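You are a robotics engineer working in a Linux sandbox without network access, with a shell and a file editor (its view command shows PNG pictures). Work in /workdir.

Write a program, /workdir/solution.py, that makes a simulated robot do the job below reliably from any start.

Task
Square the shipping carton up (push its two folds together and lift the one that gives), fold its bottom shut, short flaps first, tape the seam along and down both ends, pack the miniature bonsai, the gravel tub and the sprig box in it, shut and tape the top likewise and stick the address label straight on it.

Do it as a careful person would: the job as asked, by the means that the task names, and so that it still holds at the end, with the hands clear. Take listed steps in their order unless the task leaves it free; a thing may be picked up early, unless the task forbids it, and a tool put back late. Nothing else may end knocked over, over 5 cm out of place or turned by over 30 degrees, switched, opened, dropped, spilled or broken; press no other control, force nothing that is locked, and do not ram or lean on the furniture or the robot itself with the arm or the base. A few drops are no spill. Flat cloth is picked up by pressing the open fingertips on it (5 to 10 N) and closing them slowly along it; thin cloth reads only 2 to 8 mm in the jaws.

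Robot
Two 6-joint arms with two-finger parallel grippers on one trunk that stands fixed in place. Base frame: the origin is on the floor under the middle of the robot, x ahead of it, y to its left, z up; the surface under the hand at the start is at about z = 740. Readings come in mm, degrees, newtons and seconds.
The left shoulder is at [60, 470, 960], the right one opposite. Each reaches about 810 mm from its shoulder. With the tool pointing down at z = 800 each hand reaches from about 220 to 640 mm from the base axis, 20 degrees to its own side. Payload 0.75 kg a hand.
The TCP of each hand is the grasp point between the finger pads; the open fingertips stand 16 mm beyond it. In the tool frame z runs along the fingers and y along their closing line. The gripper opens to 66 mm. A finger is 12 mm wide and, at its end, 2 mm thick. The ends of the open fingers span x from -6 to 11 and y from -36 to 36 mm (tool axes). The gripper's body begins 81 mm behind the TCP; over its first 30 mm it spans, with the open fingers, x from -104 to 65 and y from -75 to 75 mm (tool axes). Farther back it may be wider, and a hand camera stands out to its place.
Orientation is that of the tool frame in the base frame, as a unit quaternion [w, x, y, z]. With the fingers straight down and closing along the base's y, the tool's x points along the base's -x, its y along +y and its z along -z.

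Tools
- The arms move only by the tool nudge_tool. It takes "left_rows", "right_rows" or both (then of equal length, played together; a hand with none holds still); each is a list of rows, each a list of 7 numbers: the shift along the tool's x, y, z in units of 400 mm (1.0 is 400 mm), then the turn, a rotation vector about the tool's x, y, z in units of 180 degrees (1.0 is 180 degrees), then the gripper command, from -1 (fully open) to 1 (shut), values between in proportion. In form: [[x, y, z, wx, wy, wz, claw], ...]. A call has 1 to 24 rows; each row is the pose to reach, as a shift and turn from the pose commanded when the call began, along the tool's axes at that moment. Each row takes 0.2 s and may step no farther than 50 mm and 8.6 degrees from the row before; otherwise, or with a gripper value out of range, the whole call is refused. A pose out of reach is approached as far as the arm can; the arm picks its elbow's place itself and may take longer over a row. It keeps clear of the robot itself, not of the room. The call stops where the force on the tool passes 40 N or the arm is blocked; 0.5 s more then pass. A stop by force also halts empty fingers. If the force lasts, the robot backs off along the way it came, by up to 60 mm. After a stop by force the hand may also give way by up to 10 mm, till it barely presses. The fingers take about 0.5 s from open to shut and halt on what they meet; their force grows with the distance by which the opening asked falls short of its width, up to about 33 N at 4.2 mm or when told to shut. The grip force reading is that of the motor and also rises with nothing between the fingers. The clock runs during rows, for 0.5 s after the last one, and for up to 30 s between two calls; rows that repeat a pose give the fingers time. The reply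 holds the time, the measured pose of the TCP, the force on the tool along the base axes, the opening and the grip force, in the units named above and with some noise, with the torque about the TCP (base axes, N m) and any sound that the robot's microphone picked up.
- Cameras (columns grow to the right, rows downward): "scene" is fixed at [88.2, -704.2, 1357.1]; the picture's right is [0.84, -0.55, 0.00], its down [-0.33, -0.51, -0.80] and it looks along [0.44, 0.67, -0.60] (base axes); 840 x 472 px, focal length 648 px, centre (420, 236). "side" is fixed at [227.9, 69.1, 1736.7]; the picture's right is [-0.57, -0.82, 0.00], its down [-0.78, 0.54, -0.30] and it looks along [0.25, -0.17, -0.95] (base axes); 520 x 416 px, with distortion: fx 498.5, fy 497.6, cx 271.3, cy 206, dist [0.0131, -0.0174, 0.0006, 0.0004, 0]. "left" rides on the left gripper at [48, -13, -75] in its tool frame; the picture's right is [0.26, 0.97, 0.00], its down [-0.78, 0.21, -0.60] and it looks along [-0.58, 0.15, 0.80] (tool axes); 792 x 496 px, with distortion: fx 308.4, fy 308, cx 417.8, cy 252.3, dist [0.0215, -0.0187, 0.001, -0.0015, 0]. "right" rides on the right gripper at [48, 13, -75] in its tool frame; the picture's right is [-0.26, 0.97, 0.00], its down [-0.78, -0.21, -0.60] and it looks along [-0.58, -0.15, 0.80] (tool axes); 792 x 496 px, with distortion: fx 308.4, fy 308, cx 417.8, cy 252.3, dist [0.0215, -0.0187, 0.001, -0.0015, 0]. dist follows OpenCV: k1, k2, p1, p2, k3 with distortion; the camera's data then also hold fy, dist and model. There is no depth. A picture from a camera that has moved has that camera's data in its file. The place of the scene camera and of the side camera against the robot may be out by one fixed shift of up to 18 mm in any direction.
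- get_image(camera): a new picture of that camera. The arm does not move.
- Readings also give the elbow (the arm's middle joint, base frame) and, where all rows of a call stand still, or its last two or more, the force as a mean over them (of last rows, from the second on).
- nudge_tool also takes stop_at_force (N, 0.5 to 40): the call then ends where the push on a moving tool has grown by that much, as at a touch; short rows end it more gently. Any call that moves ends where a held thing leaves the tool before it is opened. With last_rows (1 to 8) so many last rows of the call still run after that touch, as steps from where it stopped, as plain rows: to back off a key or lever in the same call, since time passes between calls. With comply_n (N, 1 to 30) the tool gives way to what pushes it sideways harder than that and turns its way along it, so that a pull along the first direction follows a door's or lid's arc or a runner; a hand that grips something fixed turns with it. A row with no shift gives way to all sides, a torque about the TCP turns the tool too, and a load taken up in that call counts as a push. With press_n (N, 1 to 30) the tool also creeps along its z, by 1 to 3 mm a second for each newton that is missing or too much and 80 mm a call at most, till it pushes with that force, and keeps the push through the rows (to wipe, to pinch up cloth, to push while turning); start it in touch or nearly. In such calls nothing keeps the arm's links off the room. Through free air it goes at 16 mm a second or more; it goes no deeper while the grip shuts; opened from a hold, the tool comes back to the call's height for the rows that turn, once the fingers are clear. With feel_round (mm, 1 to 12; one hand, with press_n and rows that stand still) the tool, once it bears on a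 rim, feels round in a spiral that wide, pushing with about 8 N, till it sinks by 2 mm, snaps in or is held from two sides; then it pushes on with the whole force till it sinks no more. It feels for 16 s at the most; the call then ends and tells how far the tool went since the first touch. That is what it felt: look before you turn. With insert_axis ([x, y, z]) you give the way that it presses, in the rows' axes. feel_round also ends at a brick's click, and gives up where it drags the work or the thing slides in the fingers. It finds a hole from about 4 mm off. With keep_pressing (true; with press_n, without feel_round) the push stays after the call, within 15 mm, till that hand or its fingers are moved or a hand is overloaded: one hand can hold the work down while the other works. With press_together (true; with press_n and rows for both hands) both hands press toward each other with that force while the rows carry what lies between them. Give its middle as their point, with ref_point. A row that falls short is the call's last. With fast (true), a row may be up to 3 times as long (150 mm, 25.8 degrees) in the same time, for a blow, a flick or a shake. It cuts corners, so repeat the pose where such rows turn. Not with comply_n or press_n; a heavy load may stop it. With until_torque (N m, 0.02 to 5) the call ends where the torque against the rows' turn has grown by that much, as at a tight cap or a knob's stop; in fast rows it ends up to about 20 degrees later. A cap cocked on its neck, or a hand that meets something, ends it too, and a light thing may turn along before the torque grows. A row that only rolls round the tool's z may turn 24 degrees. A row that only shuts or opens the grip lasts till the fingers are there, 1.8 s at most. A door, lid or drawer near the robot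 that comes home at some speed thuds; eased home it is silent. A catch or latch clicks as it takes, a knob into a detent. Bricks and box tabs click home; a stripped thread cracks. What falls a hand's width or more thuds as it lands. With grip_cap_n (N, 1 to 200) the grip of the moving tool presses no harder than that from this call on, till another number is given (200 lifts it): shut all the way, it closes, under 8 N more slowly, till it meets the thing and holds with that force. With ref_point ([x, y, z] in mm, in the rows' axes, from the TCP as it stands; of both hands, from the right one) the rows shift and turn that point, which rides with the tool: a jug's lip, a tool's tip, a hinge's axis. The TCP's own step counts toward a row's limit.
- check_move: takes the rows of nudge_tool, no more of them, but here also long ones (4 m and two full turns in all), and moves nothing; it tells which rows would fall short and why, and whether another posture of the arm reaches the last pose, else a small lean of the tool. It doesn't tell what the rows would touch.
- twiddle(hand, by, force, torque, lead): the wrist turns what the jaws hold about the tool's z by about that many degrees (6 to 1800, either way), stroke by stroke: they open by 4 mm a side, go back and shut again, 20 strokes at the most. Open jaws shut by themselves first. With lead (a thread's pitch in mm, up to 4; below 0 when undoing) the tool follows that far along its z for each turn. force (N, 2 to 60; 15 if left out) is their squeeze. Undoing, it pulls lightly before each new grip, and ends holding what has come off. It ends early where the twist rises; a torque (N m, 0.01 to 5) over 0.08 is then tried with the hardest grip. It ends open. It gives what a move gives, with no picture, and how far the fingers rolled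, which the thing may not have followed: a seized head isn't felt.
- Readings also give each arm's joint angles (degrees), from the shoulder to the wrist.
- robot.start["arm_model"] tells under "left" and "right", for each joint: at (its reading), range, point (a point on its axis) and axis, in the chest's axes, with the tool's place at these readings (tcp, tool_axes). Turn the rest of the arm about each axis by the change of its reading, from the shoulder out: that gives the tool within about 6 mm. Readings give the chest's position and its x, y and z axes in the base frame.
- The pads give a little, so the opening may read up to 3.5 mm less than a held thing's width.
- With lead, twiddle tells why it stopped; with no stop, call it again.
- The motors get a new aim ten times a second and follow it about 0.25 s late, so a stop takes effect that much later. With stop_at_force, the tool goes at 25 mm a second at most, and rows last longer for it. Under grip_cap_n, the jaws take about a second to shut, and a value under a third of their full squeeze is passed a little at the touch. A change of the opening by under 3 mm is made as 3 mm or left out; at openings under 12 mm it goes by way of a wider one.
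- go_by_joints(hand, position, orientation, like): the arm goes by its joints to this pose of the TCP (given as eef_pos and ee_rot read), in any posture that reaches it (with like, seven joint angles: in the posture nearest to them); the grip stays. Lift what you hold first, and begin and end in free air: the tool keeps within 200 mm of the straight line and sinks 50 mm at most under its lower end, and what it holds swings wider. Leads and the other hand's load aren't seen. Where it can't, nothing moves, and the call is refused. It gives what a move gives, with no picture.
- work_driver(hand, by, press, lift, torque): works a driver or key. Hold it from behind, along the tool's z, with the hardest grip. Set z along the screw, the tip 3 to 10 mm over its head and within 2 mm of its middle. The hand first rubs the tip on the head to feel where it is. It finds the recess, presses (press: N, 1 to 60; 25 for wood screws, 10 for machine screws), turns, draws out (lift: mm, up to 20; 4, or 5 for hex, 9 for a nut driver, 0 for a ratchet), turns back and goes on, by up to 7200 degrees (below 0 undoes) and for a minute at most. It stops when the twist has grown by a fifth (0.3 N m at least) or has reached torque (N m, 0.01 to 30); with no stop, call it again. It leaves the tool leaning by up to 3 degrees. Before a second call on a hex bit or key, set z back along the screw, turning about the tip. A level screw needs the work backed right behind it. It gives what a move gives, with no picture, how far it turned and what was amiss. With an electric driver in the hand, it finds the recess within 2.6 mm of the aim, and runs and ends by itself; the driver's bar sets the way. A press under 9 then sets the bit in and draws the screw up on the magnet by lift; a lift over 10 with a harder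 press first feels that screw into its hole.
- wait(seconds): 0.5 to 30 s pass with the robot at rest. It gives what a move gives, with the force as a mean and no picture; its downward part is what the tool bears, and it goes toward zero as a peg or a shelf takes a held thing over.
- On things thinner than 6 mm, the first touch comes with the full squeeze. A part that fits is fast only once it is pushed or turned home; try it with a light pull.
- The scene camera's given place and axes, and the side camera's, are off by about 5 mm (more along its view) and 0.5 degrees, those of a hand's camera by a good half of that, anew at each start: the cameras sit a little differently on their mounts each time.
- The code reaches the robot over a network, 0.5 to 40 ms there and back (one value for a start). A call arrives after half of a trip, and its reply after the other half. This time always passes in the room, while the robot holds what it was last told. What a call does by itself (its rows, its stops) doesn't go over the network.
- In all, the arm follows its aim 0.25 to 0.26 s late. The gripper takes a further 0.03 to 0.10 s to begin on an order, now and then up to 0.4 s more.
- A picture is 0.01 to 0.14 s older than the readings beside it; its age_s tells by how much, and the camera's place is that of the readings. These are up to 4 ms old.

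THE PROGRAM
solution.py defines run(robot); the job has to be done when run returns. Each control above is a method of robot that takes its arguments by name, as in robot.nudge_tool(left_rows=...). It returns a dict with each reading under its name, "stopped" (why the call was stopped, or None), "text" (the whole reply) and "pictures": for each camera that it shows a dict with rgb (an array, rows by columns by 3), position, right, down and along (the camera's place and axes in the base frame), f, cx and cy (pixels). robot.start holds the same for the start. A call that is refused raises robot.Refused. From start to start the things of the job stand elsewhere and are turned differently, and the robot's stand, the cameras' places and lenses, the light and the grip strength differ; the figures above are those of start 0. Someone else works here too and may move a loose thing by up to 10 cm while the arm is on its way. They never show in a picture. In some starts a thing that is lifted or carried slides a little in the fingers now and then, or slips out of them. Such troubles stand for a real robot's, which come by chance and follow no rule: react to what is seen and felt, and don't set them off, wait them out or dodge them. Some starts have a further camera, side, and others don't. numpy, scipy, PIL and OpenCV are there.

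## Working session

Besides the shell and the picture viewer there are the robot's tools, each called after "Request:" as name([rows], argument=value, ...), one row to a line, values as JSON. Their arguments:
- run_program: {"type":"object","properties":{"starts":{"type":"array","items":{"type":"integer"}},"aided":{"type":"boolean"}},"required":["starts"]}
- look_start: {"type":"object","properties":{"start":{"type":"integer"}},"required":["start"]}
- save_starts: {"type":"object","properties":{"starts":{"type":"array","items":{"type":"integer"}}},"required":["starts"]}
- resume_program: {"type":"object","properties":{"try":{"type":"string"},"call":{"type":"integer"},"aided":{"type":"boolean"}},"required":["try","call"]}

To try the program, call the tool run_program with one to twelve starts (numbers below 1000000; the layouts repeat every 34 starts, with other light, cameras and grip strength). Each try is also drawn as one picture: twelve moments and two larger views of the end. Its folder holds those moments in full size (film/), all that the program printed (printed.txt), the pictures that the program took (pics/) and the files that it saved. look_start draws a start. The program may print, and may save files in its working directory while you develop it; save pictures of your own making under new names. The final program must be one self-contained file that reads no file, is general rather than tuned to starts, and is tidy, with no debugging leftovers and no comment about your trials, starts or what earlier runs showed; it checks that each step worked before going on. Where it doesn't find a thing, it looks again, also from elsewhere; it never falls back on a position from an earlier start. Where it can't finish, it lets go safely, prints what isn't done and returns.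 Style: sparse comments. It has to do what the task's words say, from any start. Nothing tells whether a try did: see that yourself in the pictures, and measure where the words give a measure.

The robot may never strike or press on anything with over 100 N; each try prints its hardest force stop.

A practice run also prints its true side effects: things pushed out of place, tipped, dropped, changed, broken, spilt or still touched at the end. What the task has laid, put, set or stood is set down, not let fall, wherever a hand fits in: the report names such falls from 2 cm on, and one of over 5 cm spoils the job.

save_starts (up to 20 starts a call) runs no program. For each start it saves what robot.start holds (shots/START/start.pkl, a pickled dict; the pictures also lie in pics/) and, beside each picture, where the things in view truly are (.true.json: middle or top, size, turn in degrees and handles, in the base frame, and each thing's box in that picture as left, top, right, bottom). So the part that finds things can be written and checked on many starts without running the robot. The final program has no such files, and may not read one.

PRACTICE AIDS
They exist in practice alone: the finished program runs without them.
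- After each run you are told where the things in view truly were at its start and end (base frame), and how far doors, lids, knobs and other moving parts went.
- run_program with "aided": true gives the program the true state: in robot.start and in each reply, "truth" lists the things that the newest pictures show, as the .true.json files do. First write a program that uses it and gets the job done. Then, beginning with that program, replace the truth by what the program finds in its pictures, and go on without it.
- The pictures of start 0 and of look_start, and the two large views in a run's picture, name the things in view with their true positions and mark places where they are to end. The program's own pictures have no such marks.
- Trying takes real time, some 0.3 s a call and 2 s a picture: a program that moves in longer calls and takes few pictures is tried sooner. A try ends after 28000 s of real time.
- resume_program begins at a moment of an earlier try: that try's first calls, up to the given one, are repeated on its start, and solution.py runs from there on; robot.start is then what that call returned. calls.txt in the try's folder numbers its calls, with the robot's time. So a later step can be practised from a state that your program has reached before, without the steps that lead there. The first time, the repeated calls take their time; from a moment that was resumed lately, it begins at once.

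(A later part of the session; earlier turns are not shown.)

View /workdir/tmp/m.png

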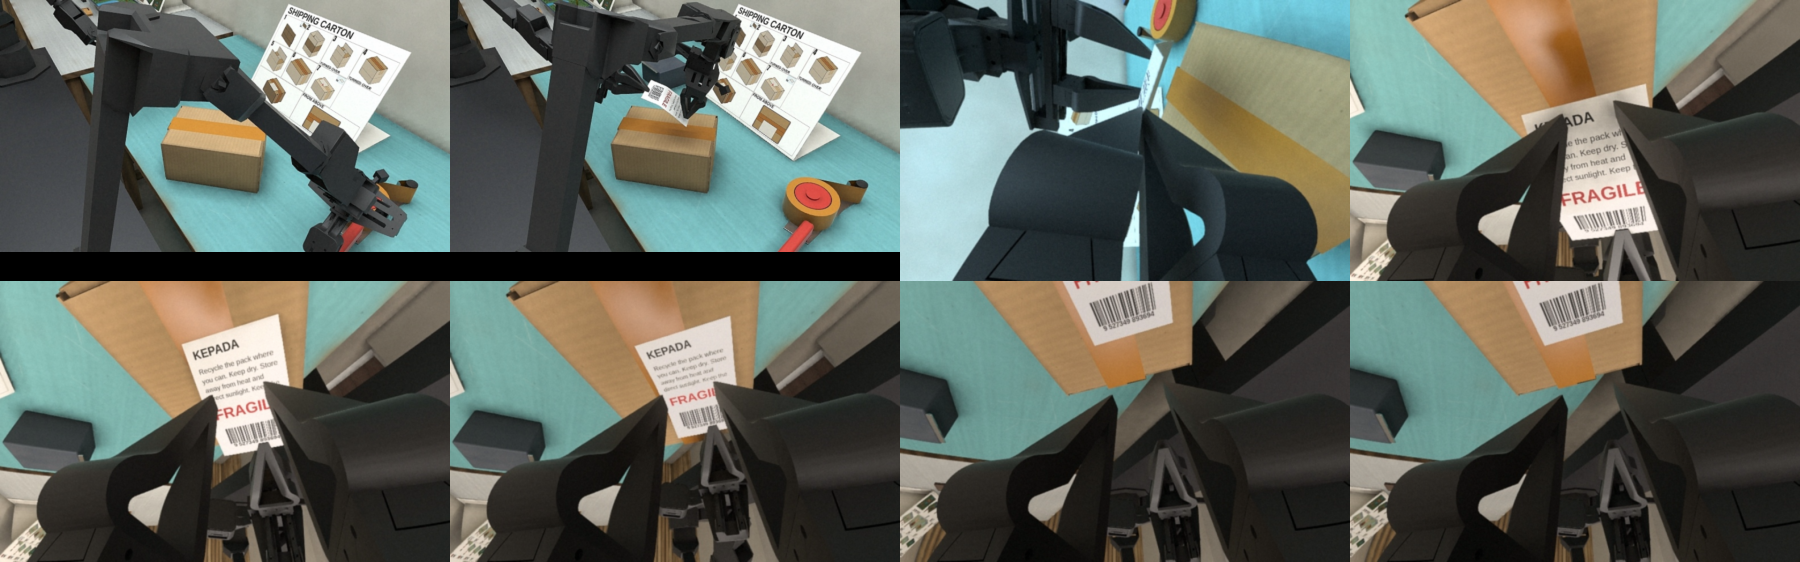

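```bash
cd /workdir && wc -l src/*.py && cat bd && cat src/a_kin.py src/b_rig.py
```

```text
  111 src/a_kin.py
  159 src/b_rig.py
  211 src/c_see.py
  124 src/d_find.py
   51 src/e_plan.py
   95 src/f_clear.py
   98 src/g_flaps.py
   96 src/h_square.py
  104 src/i_tape.py
   31 src/j_turn.py
   57 src/k_pack.py
   32 src/l_label.py
   21 src/y_run.py
 1190 total
#!/usr/bin/env python3
# bd [last step] [run first-step]   builds the dev solution
import sys,glob,pickle,base64,os
os.chdir('/workdir'); a=sys.argv[1:]; last=int(a[0]) if a else 99; st=''; off=first=0
if len(a)>1:
    d=sorted(glob.glob(f'runs/{a[1]}*'))[0]; first=int(a[2]); off,raw=pickle.load(open(d+'/state.pkl','rb'))[first]; st=base64.b64encode(raw).decode(); print('resume',os.path.basename(d),'call',off)
src=''.join(open(x).read() for x in sorted(glob.glob('src/[a-y]_*.py')))+f'\nSTATE={st!r}; OFFSET={off}; FIRST={first}; LAST={last}\n'+open('dev/hook.py').read()
compile(src,'solution.py','exec'); open('solution.py','w').write(src)
"""Builds, packs, tapes and labels a shipping carton with two arms. Millimetres, degrees and newtons throughout."""
from copy import copy
from itertools import product

import cv2
import numpy as np
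from scipy.spatial.transform import Rotation

HANDS=('left','right')
SIDE={'left':-1,'right':1}
OTHER={'left':'right','right':'left'}
TABLE=740.
UP=np.array([0,0,1.])
Q_LOW=np.array([-175,-104,2,-175,-105,-175.])
Q_HIGH=np.array([175,70,155,175,126,175.])
STIFFNESS=np.array([72,160,136,100,60,20.])
FLANGE_TO_TOOL=np.array([[0,0,1.],[0,1,0],[-1,0,0]])
WRIST=199.6
TIP=16.
norm=np.linalg.norm

class Trouble(Exception):
    """A step did not go as planned."""

#: Geometry and kinematics
def sin(deg): return np.sin(np.radians(deg))
def cos(deg): return np.cos(np.radians(deg))
def rx(deg): c,s=cos(deg),sin(deg); return np.array([[1,0,0],[0,c,-s],[0,s,c]])
def ry(deg): c,s=cos(deg),sin(deg); return np.array([[c,0,s],[0,1,0],[-s,0,c]])
def rz(deg): c,s=cos(deg),sin(deg); return np.array([[c,-s,0],[s,c,0],[0,0,1]])
def spin(vector): return Rotation.from_rotvec(vector,degrees=True).as_matrix()
def spin_of(R): return Rotation.from_matrix(R).as_rotvec(degrees=True)
def wrap(deg,period=360): return (deg+period/2)%period-period/2
def unit(v): return np.asarray(v,float)/norm(v,axis=-1,keepdims=True)
def level(head): return np.array([cos(head),sin(head),0.])
def bearing(v): return np.degrees(np.arctan2(v[1],v[0]))
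def cross(a,b): return a[...,[1,2,0]]*b[...,[2,0,1]]-a[...,[2,0,1]]*b[...,[1,2,0]]
def frame(z,y):
    z=unit(z); y=unit(y-z*(y@z))
    return np.stack([cross(y,z),y,z],1)
def orient(head,down,roll=0.):
    """Tool orientation; at roll 0 the fingers close level and the camera is underneath."""
    return rz(head)@ry(down)@FLANGE_TO_TOOL@rz(roll)
def by_tip(point,R): return point-R[:,2]*TIP,R
def shoulder(hand): return np.array([60,-470.*SIDE[hand],960])
def chain(hand,q):
    """TCP, tool axes, and a point on and the direction of each joint axis."""
    s=SIDE[hand]; base=shoulder(hand); waist=rz(s*q[0]); upper=waist@ry(q[1]); fore=upper@ry(q[2]-90)
    elbow=base+upper@[60,0,300]; wrist=elbow+fore[:,0]*300; flange=fore@rx(s*q[3])@ry(q[4])
    axes=np.array([s*UP,upper[:,1],upper[:,1],s*fore[:,0],flange[:,1],s*flange[:,0]])
    return wrist+flange[:,0]*WRIST,flange@rx(s*q[5])@FLANGE_TO_TOOL,np.array([base,base,elbow,wrist,wrist,wrist]),axes
def fk(hand,q): return chain(hand,q)[:2]
def mounted(hand,error,p,R): M=spin(error[3:]); return shoulder(hand)+M@(p-shoulder(hand))+error[:3],M@R
def chains(hand,Q):
    """Elbows, wrists, TCPs and tool axes of many postures at once."""
    s=SIDE[hand]
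    def about(axis,deg): return Rotation.from_rotvec(deg[:,None]*np.eye(3)[axis],degrees=True).as_matrix()
    upper=about(2,s*Q[:,0])@about(1,Q[:,1]); fore=upper@about(1,Q[:,2]-90)
    elbow=shoulder(hand)+upper@[60,0,300]; wrist=elbow+fore[...,0]*300
    flange=fore@about(0,s*Q[:,3])@about(1,Q[:,4])@about(0,s*Q[:,5])
    return elbow,wrist,wrist+flange[...,0]*WRIST,flange@FLANGE_TO_TOOL
def ik(hand,p,R,near=None):
    s=SIDE[hand]; wrist=p-R[:,2]*WRIST-shoulder(hand); r=np.hypot(*wrist[:2]); span=norm(wrist); upper=np.hypot(60,300)
    if not 60<span<upper+299: return None
    lean=np.arctan2(r,wrist[2])-np.arccos((upper**2+span**2-300**2)/(2*upper*span))
    pitch=np.degrees(np.arctan2(upper*np.cos(lean)-wrist[2],r-upper*np.sin(lean)))
    q2=np.degrees(lean-np.arctan2(60,300)); M=(rz(bearing(wrist))@ry(pitch)).T@R@FLANGE_TO_TOOL.T
    hand_angles=np.degrees([s*np.arctan2(M[1,0],-M[2,0]),np.arccos(np.clip(M[0,0],-1,1)),s*np.arctan2(M[0,1],M[0,2])])
    q=np.array([s*bearing(wrist),q2,pitch-q2+90,*hand_angles])
    if near is None: return q
    options=np.array([q,flipped(q)]); options[:,3::2]=near[3::2]+wrap(options[:,3::2]-near[3::2])
    return options[np.abs(options-near).sum(1).argmin()]
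def flipped(q): return np.array([*q[:3],wrap(q[3]+180),-q[4],wrap(q[5]+180)])
def jacobian(hand,q):
    p,_,points,axes=chain(hand,q)
    return np.vstack([cross(axes,p-points).T/1000,axes.T])
def slack(hand,q):
    """How far each joint sags under the arm's weight, and how far friction makes it trail."""
    p,_,points,axes=chain(hand,q); base,elbow,wrist=points[1:4]; load=np.zeros(6)
    for mass,centre,n in((.8,base+.68*(elbow-base),2),(.75,elbow+.6*(wrist-elbow),3),(.95,(wrist+p)/2,6)):
        load[:n]+=(cross(centre-points[:n],-UP*mass*.00981)*axes[:n]).sum(1)
    return load*[0,.135,.15,.3,.15,0],np.array([.21,.2+.05*abs(load[1]),.42,.1,.1,.22])
def hand_balls(hand,gap):
    """Spheres (x, y, z, radius) that cover the gripper, in tool axes."""
    fingers=[(0,s*(gap/2+y),z,r) for s in(-1,1) for y,z,r in((1,12,6),(4,0,11),(8,-18,17),(12,-40,24),(12,-62,26))]
    rail=[(x,y,-85,18) for x in(-17,17) for y in(-60,-30,0,30,60)]
    body=[(-5,0,-115,42),(0,0,-160,42),(0,0,-200,45),(-90,0,-113,35),(-55,0,-110,25),(50,13*SIDE[hand],-85,25)]
    return np.array(fingers+rail+body,float)
def arm_balls(hand,Q,gap,load=()):
    elbow,wrist,p,R=chains(hand,np.atleast_2d(Q)); balls=np.vstack([hand_balls(hand,gap),*load]); t=np.linspace(0,.85,5)[:,None]
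    centres=[p[:,None]+balls[:,:3]@R.transpose(0,2,1),elbow[:,None]+(wrist-elbow)[:,None]*t,shoulder(hand)+(elbow-shoulder(hand))[:,None]*t[2:]]
    return np.concatenate(centres,1),np.r_[balls[:,3],[40]*5,[50]*3]
def spare(hand,Q):
    """Least room to the joint limits, the wrist's singularity, full stretch and the robot's trunk."""
    Q=np.atleast_2d(Q); centres,radii=arm_balls(hand,Q,66); stretch=norm(chains(hand,Q)[1]-shoulder(hand),axis=1).max()
    trunk=(np.maximum(centres[...,0]-174,centres[...,2]-846)-radii).min()+6
    lean=np.abs(Q[:,4:5])*np.c_[cos(Q[:,3]),sin(Q[:,3])]; bend=norm(np.linspace(lean,np.vstack([lean[1:],lean[-1]]),6),axis=-1)
    return min((Q-Q_LOW).min(),(Q_HIGH-Q).min(),bend.min()-10,(592-stretch)*.7,trunk)
def postures(hand,path):
    """The better of the two wrist branches along a path of poses: its spare room and joint angles."""
    Q=[ik(hand,p,R) for p,R,*_ in path]
    if any(q is None for q in Q): return -99,None
    Q=np.unwrap(Q,period=360,axis=0); other=(Q-Q[0])*[1,1,1,1,-1,1]+flipped(Q[0])
    return max(((spare(hand,x),x) for x in(Q,other)),key=lambda option:min(option[0],20)+3*(option[1][0,4]>0))
def block(origin,head,*spans):
    """An obstacle made of boxes, each given by its least and greatest corner."""
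    low,high=np.array(spans,float).transpose(1,0,2)
    return np.array(origin,float),rz(head),(low+high)/2,(high-low)/2
def block_gap(thing,points):
    origin,R,centres,halves=thing; beyond=np.abs(((points-origin)@R)[...,None,:]-centres)-halves
    return (norm(np.maximum(beyond,0),axis=-1)+np.minimum(beyond.max(-1),0)).min(-1)

#: Moving the soft arms
class Arm:
    """One arm: what it was told, what it should reach, and the errors of its joints, its camera and its stand."""
    def __init__(self,hand,reading):
        self.hand=hand; self.error=np.zeros(18); self.gap=66.; self.load=(); self.held=None
        self.update(reading); self.forget(); camera=reading['pictures'][hand]; p,R=self.read
        self.lens=(R.T@(np.array(camera['position'])-p),R.T@camera_axes(camera))
    def update(self,reading):
        w,x,y,z=reading[self.hand+'_ee_rot']
        self.read=(np.array(reading[self.hand+'_eef_pos'],float),Rotation.from_quat([x,y,z,w]).as_matrix())
        self.angles=self.refined(np.delete(reading[self.hand+'_joint angles'],2),*self.read)
        self.opening=reading[self.hand+'_opening']
    def refined(self,q,p,R):
        """Joint readings sharpened by the finer reading of the tool's pose."""
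        rough,axes=fk(self.hand,q); J=jacobian(self.hand,q); J[:3]*=5
        error=np.r_[(p-rough)/200,np.radians(spin_of(R@axes.T))]
        return q+np.degrees(np.linalg.solve(J.T@J+.01*np.eye(6),J.T@error))
    def forget(self):
        self.told=self.read; self.lost=True; self.goal=None; self.bias=np.zeros(6); self.way=np.zeros(6); self.exert()
    def exert(self,force=(0,0,0),torque=(0,0,0)): self.wrench=np.r_[force,torque].astype(float)
    @property
    def q(self): return self.angles+self.error[:6]
    @property
    def pose(self): return mounted(self.hand,self.error[12:],*fk(self.hand,self.q))
    @property
    def aim(self): return self.goal or self.pose
    @property
    def miss(self): return self.pose[0]-self.aim[0]
    def give(self,direction):
        """Millimetres that the tool yields for each newton along a direction."""
        lever=direction@jacobian(self.hand,self.q)[:3]
        return 1000*(lever*lever/STIFFNESS).sum()
    def solved(self,p,R,near): return ik(self.hand,*mounted(self.hand,-self.error[12:],p,R),near)
    def line(self,p,R=None,gap=None,step=40.):
        p0,R0=self.aim; turn=np.zeros(3) if R is None else spin_of(R0.T@R)
        n=int(max(1,np.ceil(norm(p-p0)/step),np.ceil(norm(turn)/7)))
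        return [(p0+(p-p0)*k/n,R0@spin(turn*k/n),gap) for k in range(1,n+1)]
    def commands(self,path):
        """Poses to ask for so that the tool truly follows the path and exerts its wrench."""
        q=moved=self.q; out=[]
        for p,R,*gap in path:
            q=self.solved(p,R,q)
            if q is None or abs(q[4])<6 or (q<Q_LOW-6).any() or (q>Q_HIGH+6).any(): raise Trouble(f'the {self.hand} hand cannot reach {np.round(p)}')
            sag,friction=slack(self.hand,q); going=np.abs(q-moved)>.06
            self.way=np.where(going,np.sign(q-moved),self.way*.7); moved=np.where(going,q,moved)
            strain=np.degrees(jacobian(self.hand,q).T@self.wrench/STIFFNESS)
            asked=np.clip(q-self.error[:6]-sag+friction*self.way+self.bias+strain,Q_LOW+.3,Q_HIGH-.3)
            out.append((*fk(self.hand,asked),gap[0] if gap else None))
        self.goal=tuple(path[-1][:2])
        return out

class Rig:
    """Both arms, the cameras and the things that the arms must keep clear of."""
    def __init__(self,robot):
        self.robot=robot; self.arms={hand:Arm(hand,robot.start) for hand in HANDS}
        self.things={}; self.places={}; self.carton=self.gun=None; self.edge=self.ground=None; self.heard=''; self.scene_error=np.zeros(6); self.tints={}
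    def __getitem__(self,hand): return self.arms[hand]
    def call(self,control,**arguments):
        try: reply=getattr(self.robot,control)(**arguments)
        except self.robot.Refused as refusal: raise Trouble(f'{control} was refused: {refusal}')
        for arm in self.arms.values(): arm.update(reply)
        self.heard+=' '+(reply.get('heard') or '')
        return reply
    def wait(self,seconds): self.call('wait',seconds=seconds)
    def play(self,paths,**options):
        """Runs a path of (position, orientation, finger gap) for one hand or both together."""
        n=max(map(len,paths.values())); asked={h:self[h].commands(path+path[-1:]*(n-len(path))) for h,path in paths.items()}
        rows={h:[] for h in paths}; last={h:self[h].told for h in paths}
        for k in range(n):
            steps={h:(asked[h][k][0]-last[h][0],spin_of(last[h][1].T@asked[h][k][1])) for h in paths}
            m=int(max(max(norm(shift)/49,norm(turn)/8.4) for shift,turn in steps.values()))+1
            for h,(shift,turn) in steps.items():
                rows[h]+=[(last[h][0]+shift*j/m,last[h][1]@spin(turn*j/m),asked[h][k][2]) for j in range(1,m+1)]; last[h]=asked[h][k]
        n=len(rows[h])
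        for batch in np.array_split(np.arange(n),(n+23)//24):
            arguments={}
            for h in paths:
                arm=self[h]; p0,R0=arm.told; arguments[h+'_rows']=[]
                for p,R,gap in(rows[h][k] for k in batch):
                    arm.gap=arm.gap if gap is None else gap
                    row=(*((p-p0)@R0/400),*(spin_of(R0.T@R)/180),np.clip(1-arm.gap/33,-1,1))
                    arguments[h+'_rows'].append([float(value) for value in row])
                arm.told=(p,R)
            reply=self.call('nudge_tool',**arguments,**options)
            why=reply['stopped'] or next((line for line in reply['text'].split('\n') if 'out of reach' in line),None)
            if why:
                for h in HANDS:
                    if h in paths or h in why: self[h].forget()
                raise Trouble(why)
    def move(self,hand,p,R=None,gap=None,step=40.): self.play({hand:self[hand].line(p,R,gap,step)})
    def shift(self,hand,by,gap=None,step=40.): self.move(hand,self[hand].aim[0]+by,None,gap,step)
    def move_both(self,poses,step=40.): self.play({h:self[h].line(*pose,step=step) for h,pose in poses.items()})
    def grip(self,hands,gap,rows=4,**options): self.play({h:[(*self[h].aim,gap)]*rows for h in hands},**options)
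    def settle(self,*hands,tolerance=1.,tries=4,most=1.5):
        """Trims the joints' aim until the tools stand where they should."""
        for _ in range(tries):
            off=[self[h] for h in hands if norm(self[h].miss)>tolerance]
            if not off: break
            for arm in off: arm.bias=np.clip(arm.bias+.85*(arm.solved(*arm.aim,arm.q)-arm.q),-most,most)
            self.play({arm.hand:[arm.aim] for arm in off})
    def hop(self,hand,q):
        """Goes by the joints, which also makes the commanded pose known again."""
        arm=self[hand]; asked=np.clip(q-arm.error[:6]-slack(hand,q)[0],Q_LOW+.3,Q_HIGH-.3); p,R=fk(hand,asked); x,y,z,w=Rotation.from_matrix(R).as_quat().tolist()
        self.call('go_by_joints',hand=hand,position=p.tolist(),orientation=[w,x,y,z],like=np.insert(asked,2,0).tolist())
        arm.told=(p,R); arm.goal=mounted(hand,arm.error[12:],*fk(hand,q)); arm.lost=False
    def clearance(self,hand,Q,gap=None,skip=(),alone=False):
        """Distance from the arm to the table, the trunk, the known things and the other arm, for each posture."""
        arm,other=self[hand],self[OTHER[hand]]; centres,radii=arm_balls(hand,Q,arm.gap if gap is None else gap,arm.load)
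        gaps=[block_gap(thing,centres) for name,thing in self.things.items() if name not in skip]
        gaps.append(np.maximum(centres[...,0]-174,centres[...,2]-846)+8+30*alone)
        gaps.append(np.maximum(norm(centres[...,:2]-shoulder(hand)[:2],axis=-1)-70,centres[...,2]-1020)+999*(np.arange(len(radii))>=len(radii)-8))
        if 'table' not in skip: gaps.append(centres[...,2]-TABLE)
        if not alone:
            (others,),sizes=arm_balls(other.hand,other.q,other.gap,other.load)
            squares=(centres**2).sum(-1)[...,None]-2*centres@others.T+(others**2).sum(-1)
            gaps.append((np.sqrt(np.maximum(squares,0))-sizes).min(-1)-10)
        return (np.min(gaps,0)-radii).min(1)
    def rate(self,hand,path,gap=0,skip=('carton','table'),enough=15):
        """How comfortably a hand can follow a path; below zero it cannot."""
        room,Q=postures(hand,path)
        return room if Q is None else min(room,self.clearance(hand,Q,gap,skip,True).min(),enough)
    def route(self,hand,start,end,gap,room=25.):
        """A way through joint space, found with two random trees."""
        ends=self.clearance(hand,np.array([start,end]),gap)-3; rng=np.random.default_rng(1)
        def span(a,b): return norm((a-b)*[8,8,6,3,4,1.5],axis=-1)
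        def free(a,b):
            Q=np.linspace(a,b,int(span(a,b)/22)+2); needed=np.minimum(ends[0]+.1*span(Q,start),ends[1]+.1*span(Q,end))
            return (self.clearance(hand,Q,gap)>=np.minimum(room,needed)).all()
        if free(start,end): return [start,end]
        low=[-60,-80,22,-170,min(16,start[4],end[4]),-170]; trees=([[start]],[[end]])
        for k in range(1500):
            scatter=rng.normal(size=6)*[8,12,12,20,15,20]*rng.uniform(.3,1.5+k/200)
            q=np.clip(start+(end-start)*rng.choice([0,1,rng.random()])+scatter,low,Q_HIGH-8); joined=[]
            for tree in trees:
                branch=min(tree,key=lambda way:span(way[-1],q))
                if free(branch[-1],q): tree.append(branch+[q]); joined.append(branch)
            if len(joined)==2: break
        else: raise Trouble(f'there is no free way for the {hand} hand')
        way=joined[0]+[q]+joined[1][::-1]
        for _ in range(25):
            i,j=sorted(rng.choice(len(way)-1,2,replace=False)); a,b=(way[n]+(way[n+1]-way[n])*rng.random() for n in(i,j))
            if free(a,b): way=way[:i+1]+[a,b]+way[j+1:]
        return way
    def travel(self,hand,pose,gap=None,then=()):
        """Goes round all known things to a pose, in the posture that suits the path which follows."""
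        arm=self[hand]; room,Q=postures(hand,[pose,*then]); gap=None if arm.held else gap
        if room<-4: raise Trouble(f'the {hand} hand cannot reach {np.round(pose[0])}')
        if arm.lost: self.hop(hand,arm.q)
        way=self.route(hand,arm.q,Q[0],max(arm.gap,gap or 0)); Q=np.vstack([np.linspace(a,b,30) for a,b in zip(way,way[1:])])
        p,R=chains(hand,Q)[2:]; turns=np.degrees(Rotation.from_matrix(R[:-1].transpose(0,2,1)@R[1:]).magnitude())
        cost=np.r_[0,np.cumsum(np.max([norm(np.diff(p,axis=0),axis=1)/40,turns/7.2,np.abs(np.diff(Q,axis=0)).max(1)/11],0)+1e-9)]
        marks=np.linspace(0,cost[-1],int(cost[-1])+2)[1:]; rows=[]; side=np.sign(arm.q[4]); arm.bias=np.zeros(6); arm.exert()
        for q in np.stack([np.interp(marks,cost,joint) for joint in Q.T],1):
            if q[4]*side>=9: rows.append((*fk(hand,q),gap)); continue
            if rows: self.play({hand:rows})
            self.hop(hand,q); rows=[]; side=np.sign(q[4])*(abs(q[4])>=9)
        self.play({hand:rows or [(*pose[:2],gap)]})
    def look(self,*cameras): return [View(self,name,self.robot.get_image(camera=name)['pictures'][name]) for name in cameras]
```

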